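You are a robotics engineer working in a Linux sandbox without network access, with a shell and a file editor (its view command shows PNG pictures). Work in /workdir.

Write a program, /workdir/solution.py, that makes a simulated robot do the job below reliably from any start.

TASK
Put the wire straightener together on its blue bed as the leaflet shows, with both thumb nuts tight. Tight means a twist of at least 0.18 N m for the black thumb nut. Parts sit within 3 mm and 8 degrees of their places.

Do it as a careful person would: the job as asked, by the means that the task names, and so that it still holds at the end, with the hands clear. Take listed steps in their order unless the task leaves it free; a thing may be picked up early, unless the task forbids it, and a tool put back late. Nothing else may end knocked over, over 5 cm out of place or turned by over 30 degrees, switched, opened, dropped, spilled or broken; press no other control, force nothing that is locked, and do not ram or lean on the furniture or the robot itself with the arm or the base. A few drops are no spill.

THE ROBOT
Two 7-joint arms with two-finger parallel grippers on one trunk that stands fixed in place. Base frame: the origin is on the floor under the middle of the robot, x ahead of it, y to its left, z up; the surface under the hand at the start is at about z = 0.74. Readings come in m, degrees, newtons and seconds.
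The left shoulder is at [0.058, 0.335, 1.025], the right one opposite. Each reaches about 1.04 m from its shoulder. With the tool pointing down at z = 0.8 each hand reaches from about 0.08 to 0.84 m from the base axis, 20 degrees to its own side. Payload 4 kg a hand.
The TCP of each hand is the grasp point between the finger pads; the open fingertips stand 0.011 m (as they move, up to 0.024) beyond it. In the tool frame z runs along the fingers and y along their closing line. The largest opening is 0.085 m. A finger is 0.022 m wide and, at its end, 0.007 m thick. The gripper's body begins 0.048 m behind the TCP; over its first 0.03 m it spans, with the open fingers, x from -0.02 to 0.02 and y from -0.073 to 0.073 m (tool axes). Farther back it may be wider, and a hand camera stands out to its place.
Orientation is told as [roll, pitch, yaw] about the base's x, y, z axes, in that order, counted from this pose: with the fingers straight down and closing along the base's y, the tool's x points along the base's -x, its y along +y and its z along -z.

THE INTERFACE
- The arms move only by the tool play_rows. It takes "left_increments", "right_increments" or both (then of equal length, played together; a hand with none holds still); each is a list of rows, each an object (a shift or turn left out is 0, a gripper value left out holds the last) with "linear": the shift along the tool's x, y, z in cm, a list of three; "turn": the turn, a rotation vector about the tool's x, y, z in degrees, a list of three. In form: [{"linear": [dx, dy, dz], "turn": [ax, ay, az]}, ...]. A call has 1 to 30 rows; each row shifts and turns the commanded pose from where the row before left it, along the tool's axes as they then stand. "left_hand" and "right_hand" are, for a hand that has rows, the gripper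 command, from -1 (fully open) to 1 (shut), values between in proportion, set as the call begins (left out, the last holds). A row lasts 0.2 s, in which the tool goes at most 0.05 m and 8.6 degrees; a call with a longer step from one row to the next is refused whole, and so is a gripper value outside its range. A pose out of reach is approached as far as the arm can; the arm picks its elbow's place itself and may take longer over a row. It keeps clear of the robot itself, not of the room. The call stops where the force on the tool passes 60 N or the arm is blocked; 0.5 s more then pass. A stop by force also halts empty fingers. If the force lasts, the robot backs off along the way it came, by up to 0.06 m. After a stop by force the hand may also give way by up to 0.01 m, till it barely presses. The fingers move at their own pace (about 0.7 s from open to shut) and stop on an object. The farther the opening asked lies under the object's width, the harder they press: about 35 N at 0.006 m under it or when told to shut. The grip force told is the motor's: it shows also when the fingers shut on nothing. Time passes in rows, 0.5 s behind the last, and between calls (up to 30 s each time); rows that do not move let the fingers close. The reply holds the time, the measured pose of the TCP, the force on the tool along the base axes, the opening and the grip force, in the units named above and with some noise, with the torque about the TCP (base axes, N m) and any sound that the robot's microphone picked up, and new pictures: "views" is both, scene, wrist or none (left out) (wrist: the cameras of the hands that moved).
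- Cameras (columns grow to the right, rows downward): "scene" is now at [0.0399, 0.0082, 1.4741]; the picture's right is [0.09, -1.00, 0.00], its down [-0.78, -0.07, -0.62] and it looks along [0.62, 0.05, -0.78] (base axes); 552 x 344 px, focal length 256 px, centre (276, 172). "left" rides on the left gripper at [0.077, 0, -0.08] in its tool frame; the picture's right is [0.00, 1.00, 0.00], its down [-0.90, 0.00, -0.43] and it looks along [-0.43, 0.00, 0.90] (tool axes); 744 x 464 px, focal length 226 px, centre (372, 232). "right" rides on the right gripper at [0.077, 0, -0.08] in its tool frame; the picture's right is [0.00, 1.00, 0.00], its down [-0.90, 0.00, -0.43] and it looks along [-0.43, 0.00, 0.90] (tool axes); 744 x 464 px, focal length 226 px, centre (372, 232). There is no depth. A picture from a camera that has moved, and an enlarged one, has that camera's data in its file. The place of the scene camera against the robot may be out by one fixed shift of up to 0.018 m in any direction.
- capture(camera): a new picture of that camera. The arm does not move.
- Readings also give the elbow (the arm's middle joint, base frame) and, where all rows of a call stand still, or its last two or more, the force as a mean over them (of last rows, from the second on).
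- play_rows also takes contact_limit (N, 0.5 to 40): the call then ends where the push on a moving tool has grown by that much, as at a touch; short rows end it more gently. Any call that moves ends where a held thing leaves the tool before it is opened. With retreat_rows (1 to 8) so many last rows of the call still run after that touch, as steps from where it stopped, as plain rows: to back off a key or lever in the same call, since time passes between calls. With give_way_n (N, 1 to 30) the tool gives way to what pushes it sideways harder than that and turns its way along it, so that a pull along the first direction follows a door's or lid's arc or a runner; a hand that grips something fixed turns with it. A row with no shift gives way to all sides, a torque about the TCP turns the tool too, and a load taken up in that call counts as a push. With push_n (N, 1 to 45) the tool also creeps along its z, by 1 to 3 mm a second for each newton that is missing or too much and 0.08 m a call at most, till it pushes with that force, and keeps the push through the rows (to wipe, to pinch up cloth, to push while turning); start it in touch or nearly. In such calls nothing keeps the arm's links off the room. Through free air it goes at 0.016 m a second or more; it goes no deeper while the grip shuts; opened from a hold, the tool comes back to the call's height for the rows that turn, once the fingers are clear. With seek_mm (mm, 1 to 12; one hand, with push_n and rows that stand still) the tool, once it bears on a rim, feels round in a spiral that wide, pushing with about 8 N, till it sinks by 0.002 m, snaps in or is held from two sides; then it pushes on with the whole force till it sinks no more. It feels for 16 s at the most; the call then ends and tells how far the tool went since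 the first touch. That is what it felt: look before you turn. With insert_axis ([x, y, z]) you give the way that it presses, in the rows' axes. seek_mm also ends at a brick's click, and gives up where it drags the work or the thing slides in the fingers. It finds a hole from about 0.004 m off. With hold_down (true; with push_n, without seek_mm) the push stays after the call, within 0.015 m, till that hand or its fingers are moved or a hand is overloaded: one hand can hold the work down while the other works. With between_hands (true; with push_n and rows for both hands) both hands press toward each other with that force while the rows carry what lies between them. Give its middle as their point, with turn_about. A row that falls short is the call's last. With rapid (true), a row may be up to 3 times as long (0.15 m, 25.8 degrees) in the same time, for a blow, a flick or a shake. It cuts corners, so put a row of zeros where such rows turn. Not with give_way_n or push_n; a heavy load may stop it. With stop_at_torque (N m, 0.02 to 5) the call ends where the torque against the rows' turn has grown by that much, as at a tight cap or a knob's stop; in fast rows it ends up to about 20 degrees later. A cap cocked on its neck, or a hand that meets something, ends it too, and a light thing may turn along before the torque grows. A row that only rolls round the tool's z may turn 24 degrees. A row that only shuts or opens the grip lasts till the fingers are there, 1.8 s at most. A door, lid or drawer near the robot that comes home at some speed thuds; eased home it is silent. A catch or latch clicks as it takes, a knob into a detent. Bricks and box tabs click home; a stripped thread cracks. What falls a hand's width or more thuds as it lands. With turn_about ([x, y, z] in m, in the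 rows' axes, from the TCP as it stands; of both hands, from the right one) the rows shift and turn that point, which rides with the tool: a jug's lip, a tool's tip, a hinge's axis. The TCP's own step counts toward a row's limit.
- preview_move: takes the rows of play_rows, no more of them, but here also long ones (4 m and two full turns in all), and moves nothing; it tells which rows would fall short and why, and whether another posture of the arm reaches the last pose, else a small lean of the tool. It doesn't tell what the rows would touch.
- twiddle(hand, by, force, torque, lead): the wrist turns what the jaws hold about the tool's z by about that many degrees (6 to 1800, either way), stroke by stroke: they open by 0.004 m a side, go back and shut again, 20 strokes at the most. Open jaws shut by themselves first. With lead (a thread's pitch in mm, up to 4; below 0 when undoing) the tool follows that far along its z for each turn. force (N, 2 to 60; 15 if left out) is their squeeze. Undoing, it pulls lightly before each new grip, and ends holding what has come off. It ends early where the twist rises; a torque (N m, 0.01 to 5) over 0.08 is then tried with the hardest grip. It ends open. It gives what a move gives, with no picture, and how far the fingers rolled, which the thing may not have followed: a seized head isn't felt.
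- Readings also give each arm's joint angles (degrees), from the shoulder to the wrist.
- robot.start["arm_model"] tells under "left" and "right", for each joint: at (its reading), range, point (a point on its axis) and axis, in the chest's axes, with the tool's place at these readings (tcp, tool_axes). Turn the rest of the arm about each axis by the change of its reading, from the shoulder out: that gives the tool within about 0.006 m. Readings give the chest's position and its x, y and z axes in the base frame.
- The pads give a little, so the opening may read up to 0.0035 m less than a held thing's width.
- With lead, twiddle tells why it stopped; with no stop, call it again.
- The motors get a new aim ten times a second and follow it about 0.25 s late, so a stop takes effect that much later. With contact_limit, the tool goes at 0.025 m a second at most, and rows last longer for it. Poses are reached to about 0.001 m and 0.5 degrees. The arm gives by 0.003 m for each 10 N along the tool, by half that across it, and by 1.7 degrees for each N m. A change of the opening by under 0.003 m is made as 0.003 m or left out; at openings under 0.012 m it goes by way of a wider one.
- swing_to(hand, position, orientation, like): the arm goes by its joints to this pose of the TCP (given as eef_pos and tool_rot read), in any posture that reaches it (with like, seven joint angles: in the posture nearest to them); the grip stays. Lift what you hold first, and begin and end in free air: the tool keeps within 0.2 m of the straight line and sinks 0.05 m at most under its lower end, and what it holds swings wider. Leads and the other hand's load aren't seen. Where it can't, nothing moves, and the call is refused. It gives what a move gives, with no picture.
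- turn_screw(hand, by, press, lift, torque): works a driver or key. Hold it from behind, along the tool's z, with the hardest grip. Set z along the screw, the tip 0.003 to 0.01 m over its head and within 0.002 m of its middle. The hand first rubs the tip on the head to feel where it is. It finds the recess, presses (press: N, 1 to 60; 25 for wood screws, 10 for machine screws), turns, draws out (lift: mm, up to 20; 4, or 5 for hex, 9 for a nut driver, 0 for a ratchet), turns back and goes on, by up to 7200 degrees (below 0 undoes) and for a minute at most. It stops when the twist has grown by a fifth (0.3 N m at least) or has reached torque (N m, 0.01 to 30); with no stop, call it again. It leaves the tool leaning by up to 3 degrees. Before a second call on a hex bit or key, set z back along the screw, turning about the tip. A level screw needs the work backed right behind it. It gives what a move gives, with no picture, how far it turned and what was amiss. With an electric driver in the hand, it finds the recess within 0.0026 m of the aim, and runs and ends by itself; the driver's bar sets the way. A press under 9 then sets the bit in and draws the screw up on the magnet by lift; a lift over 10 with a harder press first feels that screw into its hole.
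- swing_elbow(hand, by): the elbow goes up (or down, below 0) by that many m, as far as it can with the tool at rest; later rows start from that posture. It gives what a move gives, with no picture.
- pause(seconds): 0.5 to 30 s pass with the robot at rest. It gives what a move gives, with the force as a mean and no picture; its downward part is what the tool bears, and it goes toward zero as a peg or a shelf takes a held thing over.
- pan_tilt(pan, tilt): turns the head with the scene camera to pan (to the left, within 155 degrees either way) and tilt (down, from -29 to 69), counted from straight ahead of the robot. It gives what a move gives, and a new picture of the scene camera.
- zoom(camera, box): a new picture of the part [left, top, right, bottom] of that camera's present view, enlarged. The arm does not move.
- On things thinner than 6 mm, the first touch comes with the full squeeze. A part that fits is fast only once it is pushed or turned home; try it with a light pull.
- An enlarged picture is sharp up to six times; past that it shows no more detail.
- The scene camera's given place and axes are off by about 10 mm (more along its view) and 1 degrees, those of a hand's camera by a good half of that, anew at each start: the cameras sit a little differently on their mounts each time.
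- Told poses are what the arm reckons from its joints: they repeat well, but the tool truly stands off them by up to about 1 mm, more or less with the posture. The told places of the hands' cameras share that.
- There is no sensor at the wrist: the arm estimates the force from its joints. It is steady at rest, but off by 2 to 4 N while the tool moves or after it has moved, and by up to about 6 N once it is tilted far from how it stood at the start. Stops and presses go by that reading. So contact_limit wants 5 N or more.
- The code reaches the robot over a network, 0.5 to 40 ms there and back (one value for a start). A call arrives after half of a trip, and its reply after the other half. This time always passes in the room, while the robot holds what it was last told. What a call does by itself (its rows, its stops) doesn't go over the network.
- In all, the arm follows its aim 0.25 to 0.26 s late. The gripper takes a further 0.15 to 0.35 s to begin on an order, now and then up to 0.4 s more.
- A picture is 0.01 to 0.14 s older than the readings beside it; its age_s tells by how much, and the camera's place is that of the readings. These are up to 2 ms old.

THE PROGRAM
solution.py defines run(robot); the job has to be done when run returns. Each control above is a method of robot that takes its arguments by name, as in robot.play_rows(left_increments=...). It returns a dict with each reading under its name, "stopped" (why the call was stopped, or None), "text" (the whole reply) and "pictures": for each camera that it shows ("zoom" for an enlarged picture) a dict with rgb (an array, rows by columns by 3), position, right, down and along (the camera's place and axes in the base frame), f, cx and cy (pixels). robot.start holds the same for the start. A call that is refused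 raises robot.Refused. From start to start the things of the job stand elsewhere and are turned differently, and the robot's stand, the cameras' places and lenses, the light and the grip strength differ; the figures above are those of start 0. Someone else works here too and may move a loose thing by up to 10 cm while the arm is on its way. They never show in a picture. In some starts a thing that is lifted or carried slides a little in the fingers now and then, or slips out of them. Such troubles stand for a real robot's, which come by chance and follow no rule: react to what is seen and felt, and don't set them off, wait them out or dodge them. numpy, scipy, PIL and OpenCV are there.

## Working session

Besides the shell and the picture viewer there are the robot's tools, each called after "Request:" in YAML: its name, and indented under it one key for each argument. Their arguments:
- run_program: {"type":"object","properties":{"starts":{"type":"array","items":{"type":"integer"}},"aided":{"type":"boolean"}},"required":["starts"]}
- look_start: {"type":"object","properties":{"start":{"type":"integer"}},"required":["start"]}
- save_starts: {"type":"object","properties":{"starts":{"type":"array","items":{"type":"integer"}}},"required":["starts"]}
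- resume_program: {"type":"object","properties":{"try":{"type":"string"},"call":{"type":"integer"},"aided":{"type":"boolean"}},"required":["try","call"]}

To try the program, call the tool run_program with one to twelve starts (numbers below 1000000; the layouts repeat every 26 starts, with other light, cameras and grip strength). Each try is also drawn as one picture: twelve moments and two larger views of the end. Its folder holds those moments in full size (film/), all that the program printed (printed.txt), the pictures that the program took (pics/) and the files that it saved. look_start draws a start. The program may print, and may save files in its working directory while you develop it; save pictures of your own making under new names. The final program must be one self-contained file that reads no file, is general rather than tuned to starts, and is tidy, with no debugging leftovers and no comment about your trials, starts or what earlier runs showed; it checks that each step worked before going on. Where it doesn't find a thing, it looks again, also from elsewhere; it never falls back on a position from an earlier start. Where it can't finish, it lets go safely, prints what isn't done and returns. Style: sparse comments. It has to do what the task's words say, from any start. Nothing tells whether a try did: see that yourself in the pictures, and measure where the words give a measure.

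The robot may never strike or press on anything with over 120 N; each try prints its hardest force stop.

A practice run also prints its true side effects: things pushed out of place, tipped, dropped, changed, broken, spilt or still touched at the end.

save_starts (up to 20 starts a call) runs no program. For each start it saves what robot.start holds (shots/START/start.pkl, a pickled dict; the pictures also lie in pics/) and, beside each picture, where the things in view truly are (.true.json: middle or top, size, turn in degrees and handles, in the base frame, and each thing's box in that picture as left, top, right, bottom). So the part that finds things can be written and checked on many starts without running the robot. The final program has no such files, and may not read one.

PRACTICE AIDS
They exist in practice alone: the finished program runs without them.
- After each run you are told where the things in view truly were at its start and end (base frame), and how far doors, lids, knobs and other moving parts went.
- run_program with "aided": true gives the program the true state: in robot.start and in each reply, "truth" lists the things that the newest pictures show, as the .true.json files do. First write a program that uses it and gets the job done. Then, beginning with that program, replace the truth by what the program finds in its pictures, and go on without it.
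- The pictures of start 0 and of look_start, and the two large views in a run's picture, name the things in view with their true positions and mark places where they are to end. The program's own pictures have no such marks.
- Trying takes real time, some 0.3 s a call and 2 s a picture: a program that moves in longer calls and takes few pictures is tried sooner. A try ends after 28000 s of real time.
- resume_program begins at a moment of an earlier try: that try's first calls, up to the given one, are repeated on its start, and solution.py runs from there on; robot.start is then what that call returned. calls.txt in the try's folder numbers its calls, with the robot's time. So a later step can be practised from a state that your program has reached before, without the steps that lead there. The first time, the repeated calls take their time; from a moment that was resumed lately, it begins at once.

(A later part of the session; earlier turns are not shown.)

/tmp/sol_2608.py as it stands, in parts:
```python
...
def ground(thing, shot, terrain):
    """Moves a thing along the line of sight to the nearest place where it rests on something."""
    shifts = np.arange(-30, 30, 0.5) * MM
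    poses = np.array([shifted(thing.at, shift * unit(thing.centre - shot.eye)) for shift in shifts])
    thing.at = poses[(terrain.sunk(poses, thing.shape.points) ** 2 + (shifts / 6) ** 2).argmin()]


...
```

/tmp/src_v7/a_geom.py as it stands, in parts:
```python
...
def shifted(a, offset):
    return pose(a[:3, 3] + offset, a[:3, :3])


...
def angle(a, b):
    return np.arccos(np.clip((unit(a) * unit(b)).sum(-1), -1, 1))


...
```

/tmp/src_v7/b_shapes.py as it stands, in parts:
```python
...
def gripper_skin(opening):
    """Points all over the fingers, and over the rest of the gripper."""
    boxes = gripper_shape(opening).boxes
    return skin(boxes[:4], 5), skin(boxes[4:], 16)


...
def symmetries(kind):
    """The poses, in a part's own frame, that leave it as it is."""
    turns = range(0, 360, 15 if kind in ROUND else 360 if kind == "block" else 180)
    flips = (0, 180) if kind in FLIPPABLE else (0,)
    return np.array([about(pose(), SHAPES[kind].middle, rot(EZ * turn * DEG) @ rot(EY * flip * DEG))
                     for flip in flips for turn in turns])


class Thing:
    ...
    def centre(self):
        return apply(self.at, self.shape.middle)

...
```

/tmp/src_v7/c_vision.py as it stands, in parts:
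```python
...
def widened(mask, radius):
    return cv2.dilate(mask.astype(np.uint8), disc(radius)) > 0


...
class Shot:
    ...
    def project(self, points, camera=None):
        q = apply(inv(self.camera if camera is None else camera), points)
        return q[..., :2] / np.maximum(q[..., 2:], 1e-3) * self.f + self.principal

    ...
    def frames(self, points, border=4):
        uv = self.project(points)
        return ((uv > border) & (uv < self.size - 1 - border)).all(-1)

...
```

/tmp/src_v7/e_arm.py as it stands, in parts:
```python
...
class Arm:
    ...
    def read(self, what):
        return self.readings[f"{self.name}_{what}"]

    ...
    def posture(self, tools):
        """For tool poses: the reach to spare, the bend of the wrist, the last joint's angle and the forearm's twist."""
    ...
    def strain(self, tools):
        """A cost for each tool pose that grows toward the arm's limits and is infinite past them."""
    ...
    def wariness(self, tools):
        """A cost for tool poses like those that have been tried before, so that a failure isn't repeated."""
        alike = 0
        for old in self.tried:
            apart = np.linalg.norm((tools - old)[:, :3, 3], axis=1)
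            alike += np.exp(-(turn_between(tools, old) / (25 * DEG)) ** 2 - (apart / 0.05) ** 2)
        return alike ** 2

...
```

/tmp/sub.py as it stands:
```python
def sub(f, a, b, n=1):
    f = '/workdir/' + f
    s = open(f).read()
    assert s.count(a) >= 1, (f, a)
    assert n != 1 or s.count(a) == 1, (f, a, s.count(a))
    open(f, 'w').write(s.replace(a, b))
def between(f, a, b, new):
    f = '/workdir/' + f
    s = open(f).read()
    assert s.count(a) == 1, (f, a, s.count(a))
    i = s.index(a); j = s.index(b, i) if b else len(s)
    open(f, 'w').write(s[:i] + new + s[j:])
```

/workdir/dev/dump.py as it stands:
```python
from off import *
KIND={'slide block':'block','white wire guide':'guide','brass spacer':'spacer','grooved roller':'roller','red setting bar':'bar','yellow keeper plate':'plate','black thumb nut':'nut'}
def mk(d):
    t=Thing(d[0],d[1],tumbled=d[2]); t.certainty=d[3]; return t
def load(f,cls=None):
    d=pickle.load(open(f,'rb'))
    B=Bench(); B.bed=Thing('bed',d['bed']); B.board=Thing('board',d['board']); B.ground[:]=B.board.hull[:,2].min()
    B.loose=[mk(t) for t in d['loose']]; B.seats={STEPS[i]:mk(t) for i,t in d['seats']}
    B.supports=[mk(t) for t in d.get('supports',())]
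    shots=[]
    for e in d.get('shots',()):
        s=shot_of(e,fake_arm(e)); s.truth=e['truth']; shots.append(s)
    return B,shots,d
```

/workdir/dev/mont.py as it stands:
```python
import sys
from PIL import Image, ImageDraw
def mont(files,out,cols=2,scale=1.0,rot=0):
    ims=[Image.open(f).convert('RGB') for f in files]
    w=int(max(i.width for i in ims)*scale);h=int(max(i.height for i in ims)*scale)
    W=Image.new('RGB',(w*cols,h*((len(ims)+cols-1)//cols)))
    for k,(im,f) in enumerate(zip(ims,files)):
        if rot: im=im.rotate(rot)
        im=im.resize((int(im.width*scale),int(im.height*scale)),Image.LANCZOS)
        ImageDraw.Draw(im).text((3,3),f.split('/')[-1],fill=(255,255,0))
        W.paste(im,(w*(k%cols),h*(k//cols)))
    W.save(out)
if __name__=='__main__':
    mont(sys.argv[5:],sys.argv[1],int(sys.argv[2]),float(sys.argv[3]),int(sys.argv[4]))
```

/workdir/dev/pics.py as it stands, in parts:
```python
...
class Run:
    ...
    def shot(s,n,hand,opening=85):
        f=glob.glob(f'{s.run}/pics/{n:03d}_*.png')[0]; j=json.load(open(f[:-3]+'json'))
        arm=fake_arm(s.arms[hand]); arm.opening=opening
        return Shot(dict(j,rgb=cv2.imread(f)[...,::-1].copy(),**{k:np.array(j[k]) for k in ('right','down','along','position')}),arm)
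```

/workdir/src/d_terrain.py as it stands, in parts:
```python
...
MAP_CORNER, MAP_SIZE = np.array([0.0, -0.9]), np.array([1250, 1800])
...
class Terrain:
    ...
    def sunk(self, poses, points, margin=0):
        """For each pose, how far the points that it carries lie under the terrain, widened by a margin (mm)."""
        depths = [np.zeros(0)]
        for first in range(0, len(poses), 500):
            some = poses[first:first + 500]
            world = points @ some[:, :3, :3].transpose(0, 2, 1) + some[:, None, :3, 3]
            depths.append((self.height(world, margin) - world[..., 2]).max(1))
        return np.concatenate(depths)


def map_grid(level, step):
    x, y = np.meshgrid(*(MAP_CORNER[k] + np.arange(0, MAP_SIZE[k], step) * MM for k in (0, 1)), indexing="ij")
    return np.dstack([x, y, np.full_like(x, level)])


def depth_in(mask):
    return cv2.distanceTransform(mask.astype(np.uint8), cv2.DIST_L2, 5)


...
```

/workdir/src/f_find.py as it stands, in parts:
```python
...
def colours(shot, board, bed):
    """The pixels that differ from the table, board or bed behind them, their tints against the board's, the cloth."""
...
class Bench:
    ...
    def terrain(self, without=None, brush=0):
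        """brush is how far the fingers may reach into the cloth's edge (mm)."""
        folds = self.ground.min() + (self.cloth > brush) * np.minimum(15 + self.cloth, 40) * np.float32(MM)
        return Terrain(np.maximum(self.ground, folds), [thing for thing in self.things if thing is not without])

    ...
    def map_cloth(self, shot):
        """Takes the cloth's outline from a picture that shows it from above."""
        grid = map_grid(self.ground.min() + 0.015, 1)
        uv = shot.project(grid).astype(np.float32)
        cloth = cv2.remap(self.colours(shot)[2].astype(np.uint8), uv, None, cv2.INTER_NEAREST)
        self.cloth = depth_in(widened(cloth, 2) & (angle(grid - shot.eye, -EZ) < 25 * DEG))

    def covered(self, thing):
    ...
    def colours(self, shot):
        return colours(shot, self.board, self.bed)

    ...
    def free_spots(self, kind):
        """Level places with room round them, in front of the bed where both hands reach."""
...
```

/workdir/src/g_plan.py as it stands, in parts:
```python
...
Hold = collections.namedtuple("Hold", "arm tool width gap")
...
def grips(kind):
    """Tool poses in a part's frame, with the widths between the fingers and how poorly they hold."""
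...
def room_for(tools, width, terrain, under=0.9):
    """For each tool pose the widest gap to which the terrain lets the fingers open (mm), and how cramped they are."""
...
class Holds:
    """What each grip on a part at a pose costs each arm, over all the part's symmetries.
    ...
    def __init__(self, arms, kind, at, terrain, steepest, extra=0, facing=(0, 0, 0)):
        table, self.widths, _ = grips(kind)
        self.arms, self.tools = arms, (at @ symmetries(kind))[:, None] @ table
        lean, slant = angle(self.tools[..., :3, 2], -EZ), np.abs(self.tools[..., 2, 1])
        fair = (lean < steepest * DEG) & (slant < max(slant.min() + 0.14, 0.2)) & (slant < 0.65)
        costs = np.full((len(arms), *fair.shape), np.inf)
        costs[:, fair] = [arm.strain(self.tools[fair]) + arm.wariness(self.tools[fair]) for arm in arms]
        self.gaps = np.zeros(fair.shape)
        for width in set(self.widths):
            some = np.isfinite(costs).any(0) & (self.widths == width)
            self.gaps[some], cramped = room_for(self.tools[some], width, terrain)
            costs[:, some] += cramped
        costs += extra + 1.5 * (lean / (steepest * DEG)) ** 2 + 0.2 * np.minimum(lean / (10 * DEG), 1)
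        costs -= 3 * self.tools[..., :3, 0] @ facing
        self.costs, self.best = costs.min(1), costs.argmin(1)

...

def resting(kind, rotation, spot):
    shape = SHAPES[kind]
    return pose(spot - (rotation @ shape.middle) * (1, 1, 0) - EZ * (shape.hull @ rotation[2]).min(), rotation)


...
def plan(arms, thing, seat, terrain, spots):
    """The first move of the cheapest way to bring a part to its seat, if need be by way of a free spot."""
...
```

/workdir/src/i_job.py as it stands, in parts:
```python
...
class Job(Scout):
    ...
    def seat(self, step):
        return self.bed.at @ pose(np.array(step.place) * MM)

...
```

```bash
cd /workdir/runs/034_start23/pics; python3 /workdir/dev/mont.py /tmp/m.png 4 0.5 0 405_zoom.png 416_zoom.png 420_zoom.png 426_zoom.png 432_zoom.png 438_zoom.png 442_zoom.png 450_zoom.png 456_zoom.png 462_zoom.png 472_zoom.png 476_zoom.png 479_left.png 482_zoom.png 513_zoom.png 518_zoom.png 524_left.png 525_zoom.png 527_zoom.png 533_zoom.png 538_zoom.png 541_left.png; cd /workdir; python3 - <<'EOF'
import pickle,glob
for f in sorted(glob.glob('shots/*/start.pkl')):
    s=pickle.load(open(f,'rb')); print(f,s['left_joint angles'],s['right_joint angles'])
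print(s['arm_model']['left']['range'],s['arm_model']['right']['range'])
EOF
grep -h -A1 UNTANGLE runs/03[0-3]*/log.txt runs/029*/log.txt | head -40; grep -h "  GO" runs/03[0-3]*/log.txt runs/029*/log.txt | cut -c1-220 | head -30
```

```text
shots/0/start.pkl [-20.5, 28.9, -51.6, 88.4, 23.2, 74.0, 145.9] [-15.8, 31.5, -56.4, 76.6, 26.1, 85.1, 141.3]
shots/1/start.pkl [1.4, 8.4, -20.2, 86.7, 2.8, 85.5, 158.3] [-7.7, 31.5, -47.0, 75.1, 22.7, 82.8, 142.2]
shots/10/start.pkl [-45.9, 29.0, -77.1, 90.3, 28.4, 83.3, 147.0] [-10.6, 17.6, -45.8, 87.6, 12.7, 80.1, 143.9]
shots/11/start.pkl [-35.9, 27.7, -67.6, 86.7, 25.7, 82.7, 147.3] [23.1, 23.0, -16.5, 68.6, 6.4, 89.2, 141.6]
shots/12/start.pkl [-43.5, 32.1, -71.0, 89.7, 30.7, 80.2, 149.8] [-3.3, 20.1, -41.8, 85.2, 13.5, 79.7, 140.9]
shots/2/start.pkl [1.6, 9.0, -20.9, 87.8, 3.2, 83.8, 157.4] [-8.0, 31.3, -47.0, 75.3, 22.4, 82.8, 142.5]
shots/3/start.pkl [-6.8, 19.6, -26.8, 80.9, 8.9, 81.4, 160.2] [5.9, 22.8, -34.5, 84.5, 13.0, 76.7, 138.8]
shots/4/start.pkl [-11.8, 23.9, -39.5, 79.3, 15.0, 82.2, 152.8] [-12.9, 18.7, -49.9, 87.3, 14.4, 80.7, 142.2]
shots/5/start.pkl [-60.1, 33.3, -93.8, 92.8, 33.3, 89.6, 145.2] [7.4, 35.4, -35.0, 68.5, 19.6, 81.8, 139.9]
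shots/6/start.pkl [-11.9, 29.9, -46.4, 82.1, 21.8, 77.1, 144.5] [-13.3, 16.9, -47.5, 88.1, 12.5, 80.5, 144.9]
shots/7/start.pkl [0.1, 32.0, -36.1, 77.3, 18.7, 76.6, 143.6] [-28.6, 21.8, -71.6, 83.9, 20.6, 89.0, 137.9]
shots/8/start.pkl [9.1, 18.5, -25.8, 82.5, 8.0, 80.9, 145.0] [-11.2, 16.5, -45.7, 84.9, 11.8, 83.6, 145.3]
shots/9/start.pkl [2.3, 9.5, -21.0, 85.2, 3.4, 85.9, 156.7] [-0.2, 17.7, -36.3, 80.2, 10.4, 85.5, 144.3]
[[-175.0, 175.0], [-126.0, 126.0], [-175.0, 175.0], [2.0, 145.0], [-175.0, 175.0], [-117.0, 117.0], [-175.0, 175.0]] [[-175.0, 175.0], [-126.0, 126.0], [-175.0, 175.0], [2.0, 145.0], [-175.0, 175.0], [-117.0, 117.0], [-175.0, 175.0]]
  UNTANGLE right [27.6, 52.8, 110.5, 104.6, -48.4, 96.6, -173.5]
  -> [-28.9, 12.0, -1.7, 103.0, 0.2, 65.2, 127.1]
  GO left None [0.6, 2.08, -0.64] 0.39 [1.7, 65.2, -27.9, 40.6, 25.8, 78.4, 99.8]
  GO left None [0.03, 0.17, -2.67] 0.25 [40.9, 67.6, -10.2, 29.6, 9.7, 83.3, 15.2]
  GO left None [1.73, 1.88, -1.53] 0.35 [13.1, 64.9, -11.0, 31.6, 10.1, 84.2, 0.9]
  GO right stopped in row 4 (right hand): the held thing left the tool; the commanded pose is now the measured one [12.7, -196.67, -28.62] 94.05 [10.2, 56.8, 1.2, 56.6, -0.8, 66.4, -73.5]
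  GO right None [0.61, -0.91, -3.82] 0.36 [16.8, 71.7, -31.7, 26.6, 30.7, 75.5, -2.4]
  GO left stopped in row 15 (left hand): the held thing left the tool; the commanded pose is now the measured one [-0.28, 56.58, 15.96] 3.39 [30.2, 63.3, 10.7, 37.1, -9.5, 80.1, -27.1]
  GO left stopped in row 6 (left hand): the held thing left the tool; the commanded pose is now the measured one [130.3, 279.99, -12.38] 34.86 [-4.4, 62.4, -21.3, 48.6, 15.8, 62.7, 24.1]
  GO left None [1.83, 0.12, 1.37] 0.21 [84.0, 63.3, 12.6, 78.4, 48.8, 70.5, -137.1]
```

View /tmp/m.png

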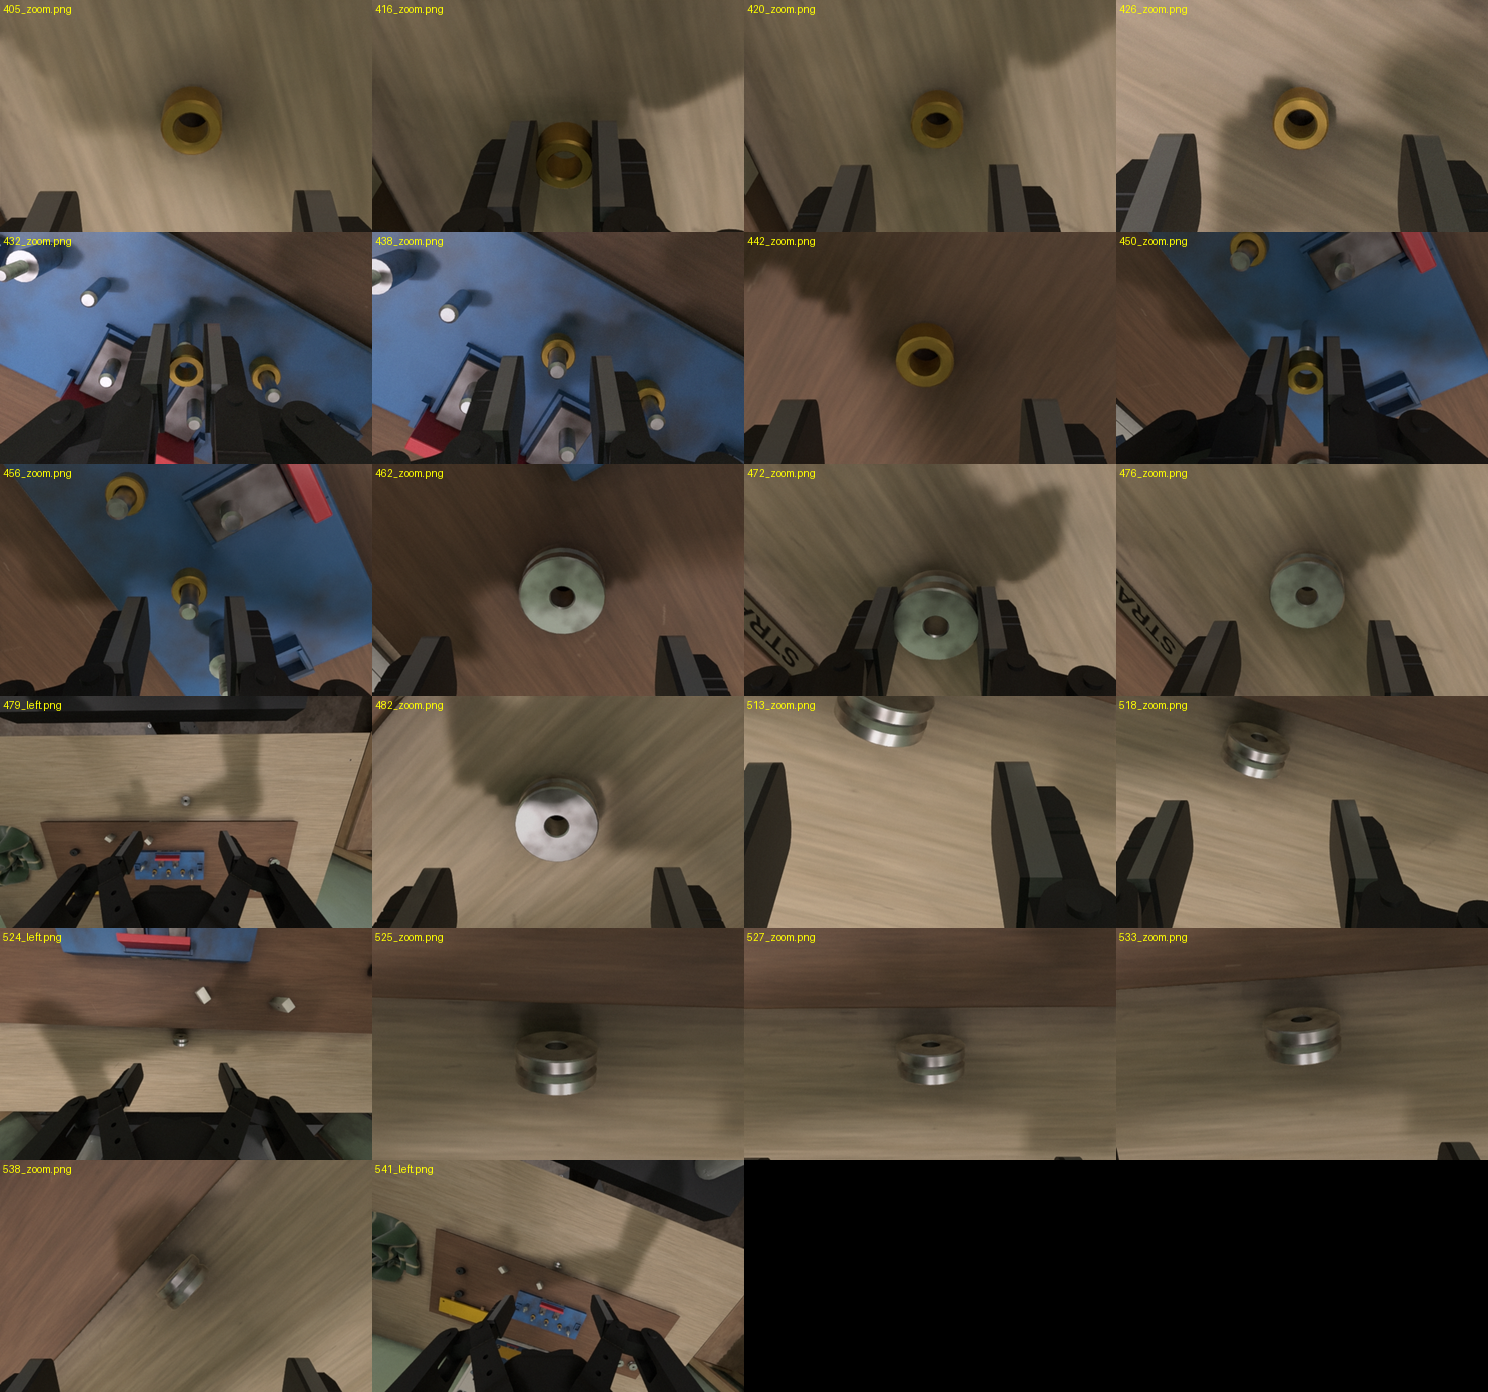

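```bash
cd /workdir; python3 - <<'EOF'
exec(open('/tmp/sub.py').read())
sub('src/d_terrain.py','''        for first in range(0, len(poses), 500):
            some = poses[first:first + 500]
''','''        for first in range(0, len(poses), 100):
            some = poses[first:first + 100]
''')
sub('src/f_find.py','''        grid = map_grid(self.ground.min() + 0.015, 1)
        uv = shot.project(grid).astype(np.float32)
        cloth = cv2.remap(self.colours(shot)[2].astype(np.uint8), uv, None, cv2.INTER_NEAREST)
        self.cloth = depth_in(widened(cloth, 2) & (angle(grid - shot.eye, -EZ) < 25 * DEG))
''','''        grid = map_grid(self.ground.min() + 0.015, 2)
        cloth = cv2.remap(np.uint8(self.colours(shot)[2]), np.float32(shot.project(grid)), None, cv2.INTER_NEAREST)
        below = np.uint8(widened(cloth, 1) & (angle(grid - shot.eye, -EZ) < 25 * DEG))
        self.cloth = depth_in(cv2.resize(below, tuple(MAP_SIZE[::-1])))
''')
between('src/g_plan.py','''        table, self.widths, _ = grips(kind)''','''

def resting(''','''        self.arms, self.frames, (self.table, self.widths, _) = arms, at @ symmetries(kind), grips(kind)
        tools = self.frames[:, None] @ self.table
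        lean, slant = angle(tools[..., :3, 2], -EZ), np.abs(tools[..., 2, 1])
        fair = (lean < steepest * DEG) & (slant < max(slant.min() + 0.14, 0.2)) & (slant < 0.65)
        costs, gaps = np.full((len(arms), *fair.shape), np.inf), np.zeros(fair.shape)
        costs[:, fair] = [arm.strain(tools[fair]) + arm.wariness(tools[fair]) for arm in arms]
        for width in set(self.widths):
            some = np.isfinite(costs).any(0) & (self.widths == width)
            gaps[some], cramped = room_for(tools[some], width, terrain)
            costs[:, some] += cramped
        costs += extra + 1.5 * (lean / (steepest * DEG)) ** 2 + 0.2 * np.minimum(lean / (10 * DEG), 1)
        costs -= 3 * tools[..., :3, 0] @ facing
        self.costs, self.best = costs.min(1), costs.argmin(1)
        self.gaps = np.take_along_axis(gaps, self.best, 0)

    def hold(self, arm, grip):
        tool = self.frames[self.best[arm, grip]] @ self.table[grip]
        return Hold(self.arms[arm], tool, self.widths[grip], self.gaps[arm, grip])
''')
EOF
/tmp/py /tmp/mem.py
```

```text
import 91 91 1.0
job 121 113 1.2
loaded 180 180 2.6
map_ground 256 185 3.9
spots 256 202 4.4
scan 298 281 45.9
study 348 331 75.0
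block 13548 1
bar 3797 4
spacer 1247 48
roller 1379 48
guide 10356 2
plate 1994 2
nut 2557 24
grips 348 325 90.2
plan block 376 325 91.2
  lying 9.7 450 325 108.5
plan bar 450 325 109.3
  lying 14.8 450 325 113.0
plan spacer 450 325 116.5
  lying inf 450 325 125.0
plan roller 450 325 129.8
  lying 9.3 450 325 139.1
plan guide 450 325 140.7
  lying 8.5 450 325 159.6
plan plate 450 325 160.4
plan nut 450 325 163.5
  lying 9.3 450 325 173.7
cloth 450 325 174.0
free_places 450 325 174.6
pushes 450 342 176.7
```

```bash
cd /workdir; cat > /tmp/s1.py <<'EOF'
from dump import *
R='/workdir/runs/032_start18/'
G=np.load(R+'ground.npz')['ground']
st=pickle.load(open('/workdir/shots/0/start.pkl','rb'))
J=Job(types.SimpleNamespace(start=st))
B,s,d=load(sorted(glob.glob(R+'d*_refit.pk'))[0])
J.bed,J.board,J.ground,J.seats,J.loose=B.bed,B.board,G,B.seats,B.loose
th=[t for t in J.loose if t.kind=='spacer'][0]
sp=J.free_spots(th.kind); print(sp); T=J.terrain(th)
for s in sp[:2]:
  for yaw in (0,45,90):
    t2=Thing(th.kind,resting(th.kind,rot(EZ*yaw*DEG)@rot(EY*90*DEG),s))
    h=Holds(J.arms,'spacer',t2.at,T,62); c=h.costs+grips('spacer')[2]
    up=Holds(J.arms,'spacer',resting('spacer',np.eye(3),sp[0]),T,62)
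    print(s,yaw,c.min(),(c+up.costs).min(), t2.at[:3,:3].round(1).tolist(), plan(J.arms,t2,J.seat(STEPS[3]),T,sp).cost)
EOF
/tmp/py /tmp/s1.py
```

```text
[array([0.432     , 0.        , 0.73933142]), array([ 0.432     , -0.12      ,  0.73933142]), array([0.432     , 0.12      , 0.73933142])]
[0.432      0.         0.73933142] 0 0.13200067250762287 inf [[0.0, 0.0, 1.0], [0.0, 1.0, 0.0], [-1.0, 0.0, 0.0]] inf
[0.432      0.         0.73933142] 45 0.13200067250762287 inf [[0.0, -0.7, 0.7], [0.0, 0.7, 0.7], [-1.0, 0.0, 0.0]] inf
[0.432      0.         0.73933142] 90 0.13200067250762287 inf [[0.0, -1.0, 0.0], [0.0, 0.0, 1.0], [-1.0, 0.0, 0.0]] inf
[ 0.432      -0.12        0.73933142] 0 0.13200067250762287 inf [[0.0, 0.0, 1.0], [0.0, 1.0, 0.0], [-1.0, 0.0, 0.0]] inf
[ 0.432      -0.12        0.73933142] 45 0.13200067250762287 inf [[0.0, -0.7, 0.7], [0.0, 0.7, 0.7], [-1.0, 0.0, 0.0]] inf
[ 0.432      -0.12        0.73933142] 90 0.13200067250762287 inf [[0.0, -1.0, 0.0], [0.0, 0.0, 1.0], [-1.0, 0.0, 0.0]] inf
```

```bash
cd /workdir; grep -l "^spacer" runs/*/log.txt | while read f; do grep -H "^spacer" $f | grep -E "lean [3-6][0-9]|cost inf" | cut -c1-170; done | tail -30; ls /tmp/src_v*; cat > /tmp/s2.py <<'EOF'
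exec(open('/tmp/s1.py').read().split('for s in sp')[0])
t2=Thing('spacer',resting('spacer',rot(EY*90*DEG),sp[0]))
table,widths,poor=grips('spacer')
for name,at,steep in (('lying',t2.at,62),('up',resting('spacer',np.eye(3),sp[0]),62),('seat',J.seat(STEPS[3]),32),('seat10',shifted(J.seat(STEPS[3]),.01*EZ),32)):
    h=Holds(J.arms,'spacer',at,T,steep); c=h.costs.min(0)+poor
    pitch=np.round(np.arctan2(table[:,0,2],-table[:,2,2])/DEG)
    print(name,{int(p):round(float(c[(pitch==p)&(widths==16)].min()),1) for p in sorted(set(pitch))if ((pitch==p)&(widths==16)).any()})
EOF
/tmp/py /tmp/s2.py
```

```text
runs/013_start1/log.txt:spacer (17, -50, 0) t 285.2 at [859.0, -19.0, 762.0] right cost 3.94 True lean 30.0 29.0
runs/013_start1/log.txt:spacer (17, -50, 0) t 412.1 at [568.0, -68.0, 765.0] left cost inf True lean 0.0 91.0
runs/013_start1/log.txt:spacer (17, -50, 0) t 431.1 at [568.0, -68.0, 765.0] left cost inf True lean 0.0 91.0
runs/013_start1/log.txt:spacer (17, -50, 0) t 453.4 at [568.0, -68.0, 765.0] left cost inf True lean 0.0 91.0
runs/013_start1/log.txt:spacer (17, -50, 0) t 474.6 at [568.0, -68.0, 765.0] left cost inf True lean 0.0 91.0
runs/013_start1/log.txt:spacer (17, -50, 0) t 496.0 at [569.0, -67.0, 765.0] left cost inf True lean 0.0 91.0
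runs/013_start1/log.txt:spacer (17, -50, 0) t 516.8 at [569.0, -68.0, 766.0] left cost inf True lean 0.0 91.0
runs/013_start1/log.txt:spacer (17, -50, 0) t 538.2 at [568.0, -68.0, 765.0] left cost inf True lean 0.0 91.0
runs/013_start1/log.txt:spacer (17, -50, 0) t 559.9 at [569.0, -68.0, 765.0] left cost inf True lean 0.0 91.0
runs/013_start1/log.txt:spacer (17, -50, 0) t 581.2 at [568.0, -67.0, 765.0] left cost inf True lean 0.0 91.0
runs/013_start1/log.txt:spacer (17, -50, 0) t 602.6 at [569.0, -68.0, 765.0] left cost inf True lean 0.0 91.0
runs/013_start1/log.txt:spacer (17, -50, 0) t 623.3 at [568.0, -67.0, 765.0] left cost inf True lean 0.0 91.0
runs/013_start1/log.txt:spacer (17, -50, 0) t 646.0 at [569.0, -68.0, 765.0] left cost inf True lean 0.0 91.0
runs/013_start1/log.txt:spacer (17, -50, 0) t 668.3 at [568.0, -67.0, 765.0] left cost inf True lean 0.0 91.0
runs/023_start1/log.txt:spacer (17, -50, 0) t 678.8 at [857.0, -20.0, 762.0] right cost 4.2 True lean 30.0 30.0
runs/023_start1/log.txt:spacer (17, 50, 0) t 900.6 at [870.0, 73.0, 747.0] left cost inf True lean 179.0 90.0
runs/023_start1/log.txt:spacer (17, 50, 0) t 941.8 at [858.0, 75.0, 764.0] left cost 18.7 False lean 30.0 30.0
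runs/023_start1/log.txt:spacer (17, 50, 0) t 976.0 at [460.0, -1.0, 747.0] left cost 10.73 True lean 60.0 30.0
runs/023_start2/log.txt:spacer (17, 0, 0) t 1182.4 at [500.0, -27.0, 765.0] left cost 8.72 True lean 60.0 29.0
runs/024_start4/log.txt:spacer (17, 0, 0) t 421.9 at [496.0, -17.0, 765.0] right cost 9.81 True lean 59.0 29.0
runs/028_start1/log.txt:spacer (17, -50, 0) t 329.1 at [857.0, -20.0, 762.0] right cost 4.2 True lean 30.0 30.0
runs/029_start1/log.txt:spacer (17, -50, 0) t 258.2 at [857.0, -20.0, 762.0] right cost 4.2 True lean 30.0 30.0
runs/033_start18/log.txt:spacer (17, -50, 0) t 281.9 at [770.0, -194.0, 770.0] left cost inf True lean 157.0 90.0
runs/033_start18/log.txt:spacer (17, 0, 0) t 322.9 at [770.0, -194.0, 770.0] left cost inf True lean 157.0 90.0
runs/033_start18/log.txt:spacer (17, 50, 0) t 358.0 at [770.0, -194.0, 770.0] left cost inf True lean 157.0 90.0
/tmp/src_v1:
a_geom.py
b_shapes.py
c_vision.py
d_terrain.py
e_arm.py
f_find.py
g_plan.py
h_scout.py
i_job.py

/tmp/src_v2:
a_geom.py
b_shapes.py
c_vision.py
d_terrain.py
e_arm.py
f_find.py
g_plan.py
h_scout.py
i_job.py

/tmp/src_v3:
a_geom.py
b_shapes.py
c_vision.py
d_terrain.py
e_arm.py
f_find.py
g_plan.py
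h_scout.py
i_job.py

/tmp/src_v4:
a_geom.py
b_shapes.py
c_vision.py
d_terrain.py
e_arm.py
f_find.py
g_plan.py
h_scout.py
i_job.py

/tmp/src_v5:
a_geom.py
b_shapes.py
c_vision.py
d_terrain.py
e_arm.py
f_find.py
g_plan.py
h_scout.py
i_job.py

/tmp/src_v6:
a_geom.py
b_shapes.py
c_vision.py
d_terrain.py
e_arm.py
f_find.py
g_plan.py
h_scout.py
i_job.py

/tmp/src_v7:
a_geom.py
b_shapes.py
c_vision.py
d_terrain.py
e_arm.py
f_find.py
g_plan.py
h_scout.py
i_job.py
[array([0.432     , 0.        , 0.73933142]), array([ 0.432     , -0.12      ,  0.73933142]), array([0.432     , 0.12      , 0.73933142])]
lying {-80: 0.6, -70: 0.9, -60: 1.2, -51: 1.5, -39: inf, -30: inf, -20: inf, -10: inf, 0: inf, 10: inf, 20: inf, 30: inf, 39: 4.7, 51: 2.4, 60: 1.8, 70: 0.9, 80: 0.6, 90: 0.3}
up {-80: inf, -70: inf, -60: inf, -51: 2.6, -39: 1.9, -30: 1.6, -20: 1.5, -10: 1.3, 0: 0.6, 10: 1.3, 20: 1.5, 30: 1.6, 39: 1.9, 51: 4.4, 60: inf, 70: inf, 80: inf, 90: inf}
seat {-80: inf, -70: inf, -60: inf, -51: inf, -39: inf, -30: 2.6, -20: 1.8, -10: 1.2, 0: 0.6, 10: 1.2, 20: 1.8, 30: 2.6, 39: inf, 51: inf, 60: inf, 70: inf, 80: inf, 90: inf}
seat10 {-80: inf, -70: inf, -60: inf, -51: inf, -39: inf, -30: 1.8, -20: 1.0, -10: 0.6, 0: 0.2, 10: 0.6, 20: 1.0, 30: 1.8, 39: inf, 51: inf, 60: inf, 70: inf, 80: inf, 90: inf}
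```

```bash
cd /workdir; cat > /tmp/s3.py <<'EOF'
exec(open('/tmp/s1.py').read().split('for s in sp')[0])
table,widths,poor=grips('spacer')
pitch=np.round(np.arctan2(table[:,0,2],-table[:,2,2])/DEG)
for yaw in (0,90):
  at=resting('spacer',rot(EZ*yaw*DEG)@rot(EY*90*DEG),sp[0])
  tools=((at@symmetries('spacer'))[:,None]@table[(np.abs(pitch)==30)&(widths==16)]).reshape(-1,4,4)
  tools=tools[(angle(tools[:,:3,2],-EZ)<62*DEG)&(np.abs(tools[:,2,1])<.1)]
  f,b=gripper_skin(28)
  up=tools[:,2,0]>0
  print(yaw,len(tools),up.sum(),[np.min(a.strain(tools[up])) for a in J.arms])
  fc=-T.sunk(tools[up],np.vstack([f,gripper_skin(16)[0]]),0)/MM; bc=-T.sunk(tools[up],b,3)/MM
  print(np.round(sorted(zip(np.minimum(fc,bc-4),fc,bc))[-6:],1))
EOF
/tmp/py /tmp/s3.py; diff /tmp/src_v4/b_shapes.py src/b_shapes.py; diff /tmp/src_v4/g_plan.py src/g_plan.py | head -120
```

```text
[array([0.432     , 0.        , 0.73933142]), array([ 0.432     , -0.12      ,  0.73933142]), array([0.432     , 0.12      , 0.73933142])]
0 272 136 [np.float64(inf), np.float64(inf)]
[[ 3.7  3.7 15.1]
 [ 4.1  4.1 15.5]
 [ 4.2  4.2 15.6]
 [ 4.7  4.7 16.1]
 [ 5.2  5.2 16.6]
 [ 5.7  5.7 17.1]]
90 272 136 [np.float64(inf), np.float64(inf)]
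[[ 4.7  4.7 15.2]
 [ 4.7  4.7 15.2]
 [ 5.2  5.2 15.7]
 [ 5.2  5.2 15.7]
 [ 5.7  5.7 16.2]
 [ 5.7  5.7 16.2]]
8c8,9
<     "bar": [(0, 7, (0, -40, 0), (0, 40, 26)), (1, 80, (-3.5, 0, 0), (3.5, 0, 26)), (2, 26, (-3.5, -40, 13), (3.5, 40, 13))],
---
>     "bar": [(0, 7, (0, -40, 0), (0, 40, 26)), (1, 80, (-3.5, 0, 0), (3.5, 0, 26)),
>             (2, 26, (-3.5, -40, 13), (3.5, 40, 13))],
17c18
<          "spacer": (EZ, EX), "roller": (EZ, EX), "nut": (EZ, EX)}
---
>          "spacer": (EZ, EX), "roller": (EZ, EX), "nut": (EZ, -EZ, EX)}
22c23
< REGRIP_COST = 6
---
> REGRIP_COST, HOPELESS = 6, 70
28,31c29,31
< def grips_on(kind, axis, width, low, high):
<     low, high, closing = np.array(low, float), np.array(high, float), np.eye(3)[axis]
<     middle, ahead = (low + high) / 2, EX if axis == 2 else -EZ
<     patch = np.array(list(itertools.product(*(np.linspace(a, b, int(min((b - a) / 0.4, 40)) + 1) for a, b in zip(low, high)))))
---
> def stances(kind, axis):
>     """The tool's axes and sideways offsets (mm) for grips that close along one of a part's axes."""
>     closing, ahead = np.eye(3)[axis], EX if axis == 2 else -EZ
34,35c34,35
<     sideways = (0, -18, 18, -34, 34) if kind == "plate" else (0, -3.7, 3.7, -6, 6, -9, 9)
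<     for sign, pitch, aside, depth in itertools.product((1, -1)[:1 + (kind == "block")], pitches, sideways, range(-4, 12)):
---
>     sideways = (0, -18, 18, -34, 34, -54, 54) if kind == "plate" else (0, -3.7, 3.7, -6, 6, -9, 9)
>     for sign, pitch, aside in itertools.product((1, -1) if kind == "block" else (1,), pitches, sideways):
37,49c37,56
<         axes = np.c_[np.cross(sign * closing, z), sign * closing, z]
<         on_pad = (patch - middle) @ axes - (aside, 0, depth)
<         held = on_pad[(np.abs(on_pad[:, 0]) < 10.3) & (on_pad[:, 2] < -0.5)]
<         spread = np.ptp(held, axis=0) if len(held) else np.zeros(3)
<         if np.linalg.norm(spread) < 2.3 or spread[2] < 2 and axis < 2 and kind not in ROUND or depth > 5 and depth % 2:
<             continue
<         lever = held[:, 0].mean() + aside
<         cost = (5 / np.linalg.norm(spread)) ** 3 + (2 / (0.5 - held[:, 2].mean())) ** 2 + (lever / 22) ** 2 + 0.2 * (aside != 0)
<         tool = pose((middle + axes @ (aside, 0, depth - finger_tip(width))) * MM, axes)
<         yield tool, width, cost
<         if aside == 0 or kind == "plate":
<             for skew in (-7, 7) if kind not in ROUND and abs(pitch) <= 30 else ():
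<                 yield about(tool, middle * MM, rot(np.cross(closing, ahead) * skew * DEG)), width, cost + 2
---
>         skews = (0, -4, 4, -7, 7) if kind == "plate" else (0,) if kind in ROUND or aside else (0, -7, 7)
>         for skew in skews if abs(pitch) <= 30 else (0,):
>             axes = rot(np.cross(closing, ahead) * skew * DEG) @ np.c_[np.cross(sign * closing, z), sign * closing, z]
>             yield axes, aside, abs(skew) / 3.5 + 0.2 * (aside != 0)
> 
> 
> def grips_on(kind, axis, width, low, high):
>     """Each grip on a pair of faces, rated by the pad that covers less of its face."""
>     middle = np.add(low, high) / 2
>     steps = [np.linspace(a, b, int(min((b - a) / 0.4, 40)) + 1) for a, b in zip(low, high)]
>     patch = np.array(list(itertools.product(*steps)))
>     faces = [patch - middle + side * width / 2 * np.eye(3)[axis] for side in (-1, 1)]
>     for (axes, aside, cost), depth in itertools.product(stances(kind, axis), (*range(-4, 6), 6, 8, 10)):
>         on_pads = [face @ axes - (aside, 0, depth) for face in faces]
>         held = min((p[(np.abs(p[:, 0]) < 10.3) & (p[:, 2] < -0.5)] for p in on_pads), key=len)[:, ::2]
>         spread = np.ptp(held, axis=0) if len(held) else np.zeros(2)
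>         if np.linalg.norm(spread) >= 2.3 and (spread[1] >= 2 or axis == 2 or kind in ROUND):
>             along, deep = held.mean(0)
>             cost += (5 / np.linalg.norm(spread)) ** 3 + (2 / (0.5 - deep)) ** 2 + ((along + aside) / 22) ** 2
>             yield pose((middle + axes @ (aside, 0, depth - finger_tip(width))) * MM, axes), width, cost
89c96
<     """What each grip on a part at a pose costs each arm, over all the part's symmetries."""
---
>     """What each grip on a part at a pose costs each arm, over all the part's symmetries.
91,94c98,104
<     def __init__(self, arms, kind, at, terrain, steepest, extra=0):
<         table, self.widths, _ = grips(kind)
<         self.arms, self.tools = arms, (at @ symmetries(kind))[:, None] @ table
<         lean, slant = angle(self.tools[..., :3, 2], -EZ), np.abs(self.tools[..., 2, 1])
---
>     facing is the side on which the camera had best be.
>     """
> 
>     def __init__(self, arms, kind, at, terrain, steepest, extra=0, facing=(0, 0, 0)):
>         self.arms, self.frames, (self.table, self.widths, _) = arms, at @ symmetries(kind), grips(kind)
>         tools = self.frames[:, None] @ self.table
>         lean, slant = angle(tools[..., :3, 2], -EZ), np.abs(tools[..., 2, 1])
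96,98c106,107
<         costs = np.full((len(arms), *fair.shape), np.inf)
<         costs[:, fair] = [arm.strain(self.tools[fair]) for arm in arms]
<         self.gaps = np.zeros(fair.shape)
---
>         costs, gaps = np.full((len(arms), *fair.shape), np.inf), np.zeros(fair.shape)
>         costs[:, fair] = [arm.strain(tools[fair]) + arm.wariness(tools[fair]) for arm in arms]
101c110
<             self.gaps[some], cramped = room_for(self.tools[some], width, terrain)
---
>             gaps[some], cramped = room_for(tools[some], width, terrain)
103a113
>         costs -= 3 * tools[..., :3, 0] @ facing
104a115
>         self.gaps = np.take_along_axis(gaps, self.best, 0)
107,108c118,119
<         index = self.best[arm, grip], grip
<         return Hold(self.arms[arm], self.tools[index], self.widths[grip], self.gaps[index])
---
>         tool = self.frames[self.best[arm, grip]] @ self.table[grip]
>         return Hold(self.arms[arm], tool, self.widths[grip], self.gaps[arm, grip])
126,131c137,139
< def plan(arms, thing, seat, terrain, spots, whim):
<     """The first move of the cheapest way to bring a part to its seat, if need be by way of a free spot.
< 
<     whim scatters the costs, so that what has failed isn't tried again and again.
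<     """
<     kind, chance = thing.kind, np.random.default_rng(round(100 * whim))
---
> def plan(arms, thing, seat, terrain, spots):
>     """The first move of the cheapest way to bring a part to its seat, if need be by way of a free spot."""
>     kind = thing.kind
146c154
<     total = pick.costs + poor + onward + whim * (chance.random(len(poor)) + chance.random((len(arms), 1)))
---
>     total = pick.costs + poor + onward
152,158c160,170
< def pushes(arms, thing, terrain):
<     """Short level strokes of the shut fingers that shove a part toward open ground, each with its cost and arm."""
<     points, fingers = apply(thing.at, thing.shape.points), np.vstack(gripper_skin(0))
```

```bash
cd /workdir; cat > /tmp/s4.py <<'EOF'
exec(open('/tmp/s1.py').read().split('for s in sp')[0])
table,widths,poor=grips('spacer')
pitch=np.round(np.arctan2(table[:,0,2],-table[:,2,2])/DEG)
sel=table[(np.abs(pitch)==30)&(widths==16)][::40]
for x in np.arange(0.36,0.72,0.04):
  row=[]
  for y in np.arange(-0.36,0.37,0.06):
    best=[]
    for yaw in range(0,180,30):
      at=resting('spacer',rot(EZ*yaw*DEG)@rot(EY*90*DEG),np.array([x,y,0.75]))
      tools=((at@symmetries('spacer'))[:,None]@sel).reshape(-1,4,4)
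      tools=tools[(angle(tools[:,:3,2],-EZ)<62*DEG)&(np.abs(tools[:,2,1])<.1)&(tools[:,2,0]>0)]
      best.append(min(np.min(a.strain(tools)) for a in J.arms))
    row.append('%4.1f/%d'%(min(best),np.isfinite(best).sum()))
  print('%.2f'%x,' '.join(row))
print([ (a.usual_swivel/DEG,a.roll_zero/DEG) for a in J.arms])
EOF
/tmp/py /tmp/s4.py
```

```text
[array([0.432     , 0.        , 0.73933142]), array([ 0.432     , -0.12      ,  0.73933142]), array([0.432     , 0.12      , 0.73933142])]
0.36  0.0/4  0.2/4  0.0/5  0.2/5  0.3/5  0.5/5  0.6/5  0.4/5  0.3/4  0.1/5  0.0/5  0.2/3  0.0/4
0.40  0.0/4  0.1/4  0.3/4  0.1/5  0.2/5  0.4/4  0.5/4  0.3/4  0.2/4  0.1/5  0.2/4  0.1/4  0.0/4
0.44  0.0/4  0.0/4  0.1/5  0.3/4  0.2/4  0.3/4  0.4/4  0.2/4  0.2/4  0.2/4  0.1/4  0.0/4  0.0/4
0.48  0.7/4  0.0/4  0.0/5  0.1/5  0.2/3  0.3/4  0.4/4  0.3/4  0.2/3  0.1/5  0.0/5  0.0/4  0.9/4
0.52  0.5/3  0.6/4  0.0/5  0.0/5  0.1/4  0.2/4  0.2/2  0.1/3  0.1/4  0.0/5  0.0/5  0.7/4  0.7/3
0.56  0.1/4  0.3/3  0.4/5  0.0/5  0.0/4  0.1/4  0.1/5  0.1/4  0.0/5  0.0/5  0.5/5  0.3/3  0.2/3
0.60  0.0/3  0.0/2  0.1/4  0.2/4  0.1/5  0.1/6  0.0/5  0.0/6  0.2/5  0.2/4  0.1/4  0.0/2  0.0/4
0.64  0.1/3  0.0/3  0.0/4  0.0/4  0.1/4  0.2/5  0.2/4  0.2/5  0.1/4  0.0/4  0.0/4  0.0/3  0.2/3
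0.68  0.1/4  0.1/4  0.0/5  0.0/5  0.0/5  0.0/5  0.0/4  0.0/5  0.0/4  0.0/4  0.0/5  0.1/4  0.1/4
[(np.float64(23.644787068247236), np.float64(271.1347703980684)), (np.float64(26.483939521585775), np.float64(91.08385075057835))]
```

```bash
cd /workdir; cat > /tmp/s5.py <<'EOF'
exec(open('/tmp/s1.py').read().split('for s in sp')[0])
table,widths,poor=grips('spacer')
pitch=np.round(np.arctan2(table[:,0,2],-table[:,2,2])/DEG)
sel=(pitch==30)&(widths==16)
fin=[Holds(J.arms,'spacer',shifted(J.seat(STEPS[3]),h*EZ),T,32) for h in (0,.01)]
print([np.isfinite(f.costs[:,sel]).sum(1) for f in fin], sel.sum())
for yaw in range(0,180,30):
    h=Holds(J.arms,'spacer',resting('spacer',rot(EZ*yaw*DEG)@rot(EY*90*DEG),sp[0]),T,62)
    print(yaw,np.isfinite(h.costs[:,sel]).sum(1),h.costs[:,sel].min(1),[(h.costs+f.costs+poor).min(1) for f in fin])
print(J.seat(STEPS[3])[:3,3], [(t.kind,t.centre.round(3)) for t in J.loose if np.linalg.norm(t.centre-J.bed.centre)<.2], J.seats.keys())
EOF
/tmp/py /tmp/s5.py
```

```text
[array([0.432     , 0.        , 0.73933142]), array([ 0.432     , -0.12      ,  0.73933142]), array([0.432     , 0.12      , 0.73933142])]
[array([11, 11]), array([61, 62])] 68
0 [0 0] [inf inf] [array([inf, inf]), array([inf, inf])]
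30 [0 0] [inf inf] [array([inf, inf]), array([inf, inf])]
60 [0 0] [inf inf] [array([inf, inf]), array([inf, inf])]
90 [0 0] [inf inf] [array([inf, inf]), array([inf, inf])]
120 [0 0] [inf inf] [array([inf, inf]), array([inf, inf])]
150 [0 0] [inf inf] [array([inf, inf]), array([inf, inf])]
[ 0.67197277 -0.04014472  0.77489961] [('guide', array([ 0.567, -0.057,  0.772])), ('bar', array([ 0.765, -0.155,  0.77 ])), ('spacer', array([0.621, 0.177, 0.762])), ('roller', array([0.748, 0.045, 0.764])), ('spacer', array([0.784, 0.155, 0.762]))] dict_keys([])
```

```bash
cd /workdir; cat > /tmp/s6.py <<'EOF'
exec(open('/tmp/s1.py').read().split('for s in sp')[0])
table,widths,poor=grips('spacer')
pitch=np.round(np.arctan2(table[:,0,2],-table[:,2,2])/DEG)
for p in (30,-30,39,-39):
 for yaw in range(0,180,30):
  at=resting('spacer',rot(EZ*yaw*DEG)@rot(EY*90*DEG),sp[0])
  tools=((at@symmetries('spacer'))[:,None]@table[(pitch==p)&(widths==16)]).reshape(-1,4,4)
  tools=tools[(angle(tools[:,:3,2],-EZ)<62*DEG)&(np.abs(tools[:,2,1])<.1)]
  s=np.min([a.strain(tools) for a in J.arms],0); g,c=room_for(tools,16,T)
  print(p,yaw,len(tools),(tools[:,2,0]>0).mean(),s.min().round(1),c.min().round(1),(s+c).min().round(1), [np.round(np.array(a.posture(tools[[0,-1]]))*[[1],[1/DEG],[1/DEG],[1/DEG]],2).T.tolist() for a in J.arms[:1]])
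EOF
/tmp/py /tmp/s6.py
```

```text
[array([0.432     , 0.        , 0.73933142]), array([ 0.432     , -0.12      ,  0.73933142]), array([0.432     , 0.12      , 0.73933142])]
30 0 136 1.0 inf 0.0 inf [[[-0.01, 133.87, 143.39, 8.76], [0.37, 82.96, -175.37, 111.38]]]
30 30 136 1.0 0.5 0.0 inf [[[0.08, 91.57, 136.73, 19.77], [0.24, 85.73, -163.15, 80.45]]]
30 60 136 1.0 0.8 0.0 inf [[[0.2, 58.17, 141.77, 37.46], [0.11, 100.81, -155.19, 61.37]]]
30 90 136 1.0 inf 0.0 inf [[[0.35, 37.37, -178.94, 89.08], [0.02, 123.14, -150.09, 51.75]]]
30 120 136 1.0 0.7 0.0 inf [[[0.47, 69.4, -140.36, 151.54], [-0.04, 140.3, -160.29, 39.83]]]
30 150 136 1.0 0.4 0.0 inf [[[0.49, 99.5, -171.5, 156.08], [-0.04, 141.36, 169.26, 13.28]]]
-30 0 136 0.0 inf inf inf [[[-0.01, 133.87, -36.61, 8.76], [0.37, 83.47, 2.24, 111.29]]]
-30 30 136 0.0 0.0 inf inf [[[0.08, 91.57, -43.27, 19.77], [0.23, 85.48, 15.77, 80.2]]]
-30 60 136 0.0 0.0 inf inf [[[0.2, 58.17, -38.23, 37.46], [0.1, 100.83, 24.88, 61.25]]]
-30 90 136 0.0 0.1 inf inf [[[0.35, 37.37, 1.06, 89.08], [0.01, 125.64, 34.17, 54.12]]]
-30 120 136 0.0 0.0 inf inf [[[0.47, 69.4, 39.64, 151.54], [-0.05, 139.33, 19.07, 39.31]]]
-30 150 136 0.0 0.0 inf inf [[[0.49, 99.5, 8.5, 156.08], [-0.05, 140.35, -10.31, 13.62]]]
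39 0 136 1.0 2.4 0.0 2.7 [[[0.02, 113.81, 145.96, 3.28], [0.38, 71.95, -167.27, 110.15]]]
39 30 136 1.0 0.4 0.0 0.4 [[[0.1, 81.98, 134.73, 15.25], [0.25, 77.65, -159.1, 78.57]]]
39 60 136 1.0 0.4 0.0 0.4 [[[0.22, 50.5, 134.74, 32.38], [0.13, 92.36, -155.38, 58.43]]]
39 90 136 1.0 inf 0.0 inf [[[0.35, 27.46, 174.01, 89.43], [0.05, 110.65, -157.63, 45.08]]]
39 120 136 1.0 0.3 0.0 0.3 [[[0.46, 54.25, -143.38, 162.7], [-0.0, 134.36, -161.54, 37.08]]]
39 150 136 1.0 0.3 0.0 9.0 [[[0.48, 78.75, -164.69, 152.27], [-0.01, 135.27, 170.13, 15.08]]]
-39 0 136 0.0 1.4 0.0 inf [[[0.02, 113.81, -34.04, 3.28], [0.38, 72.77, 9.77, 110.35]]]
-39 30 136 0.0 0.0 0.0 0.1 [[[0.1, 81.98, -45.27, 15.25], [0.25, 77.5, 19.5, 78.29]]]
-39 60 136 0.0 0.0 0.0 1.4 [[[0.22, 50.5, -45.26, 32.38], [0.13, 92.45, 24.47, 58.15]]]
-39 90 136 0.0 0.5 0.0 0.5 [[[0.35, 27.46, -5.99, 89.43], [0.04, 111.99, 23.81, 45.55]]]
-39 120 136 0.0 0.0 0.0 1.4 [[[0.46, 54.25, 36.62, 162.7], [-0.02, 133.44, 17.89, 36.67]]]
-39 150 136 0.0 0.0 0.0 0.1 [[[0.48, 78.75, 15.31, 152.27], [-0.02, 134.32, -9.51, 15.34]]]
```

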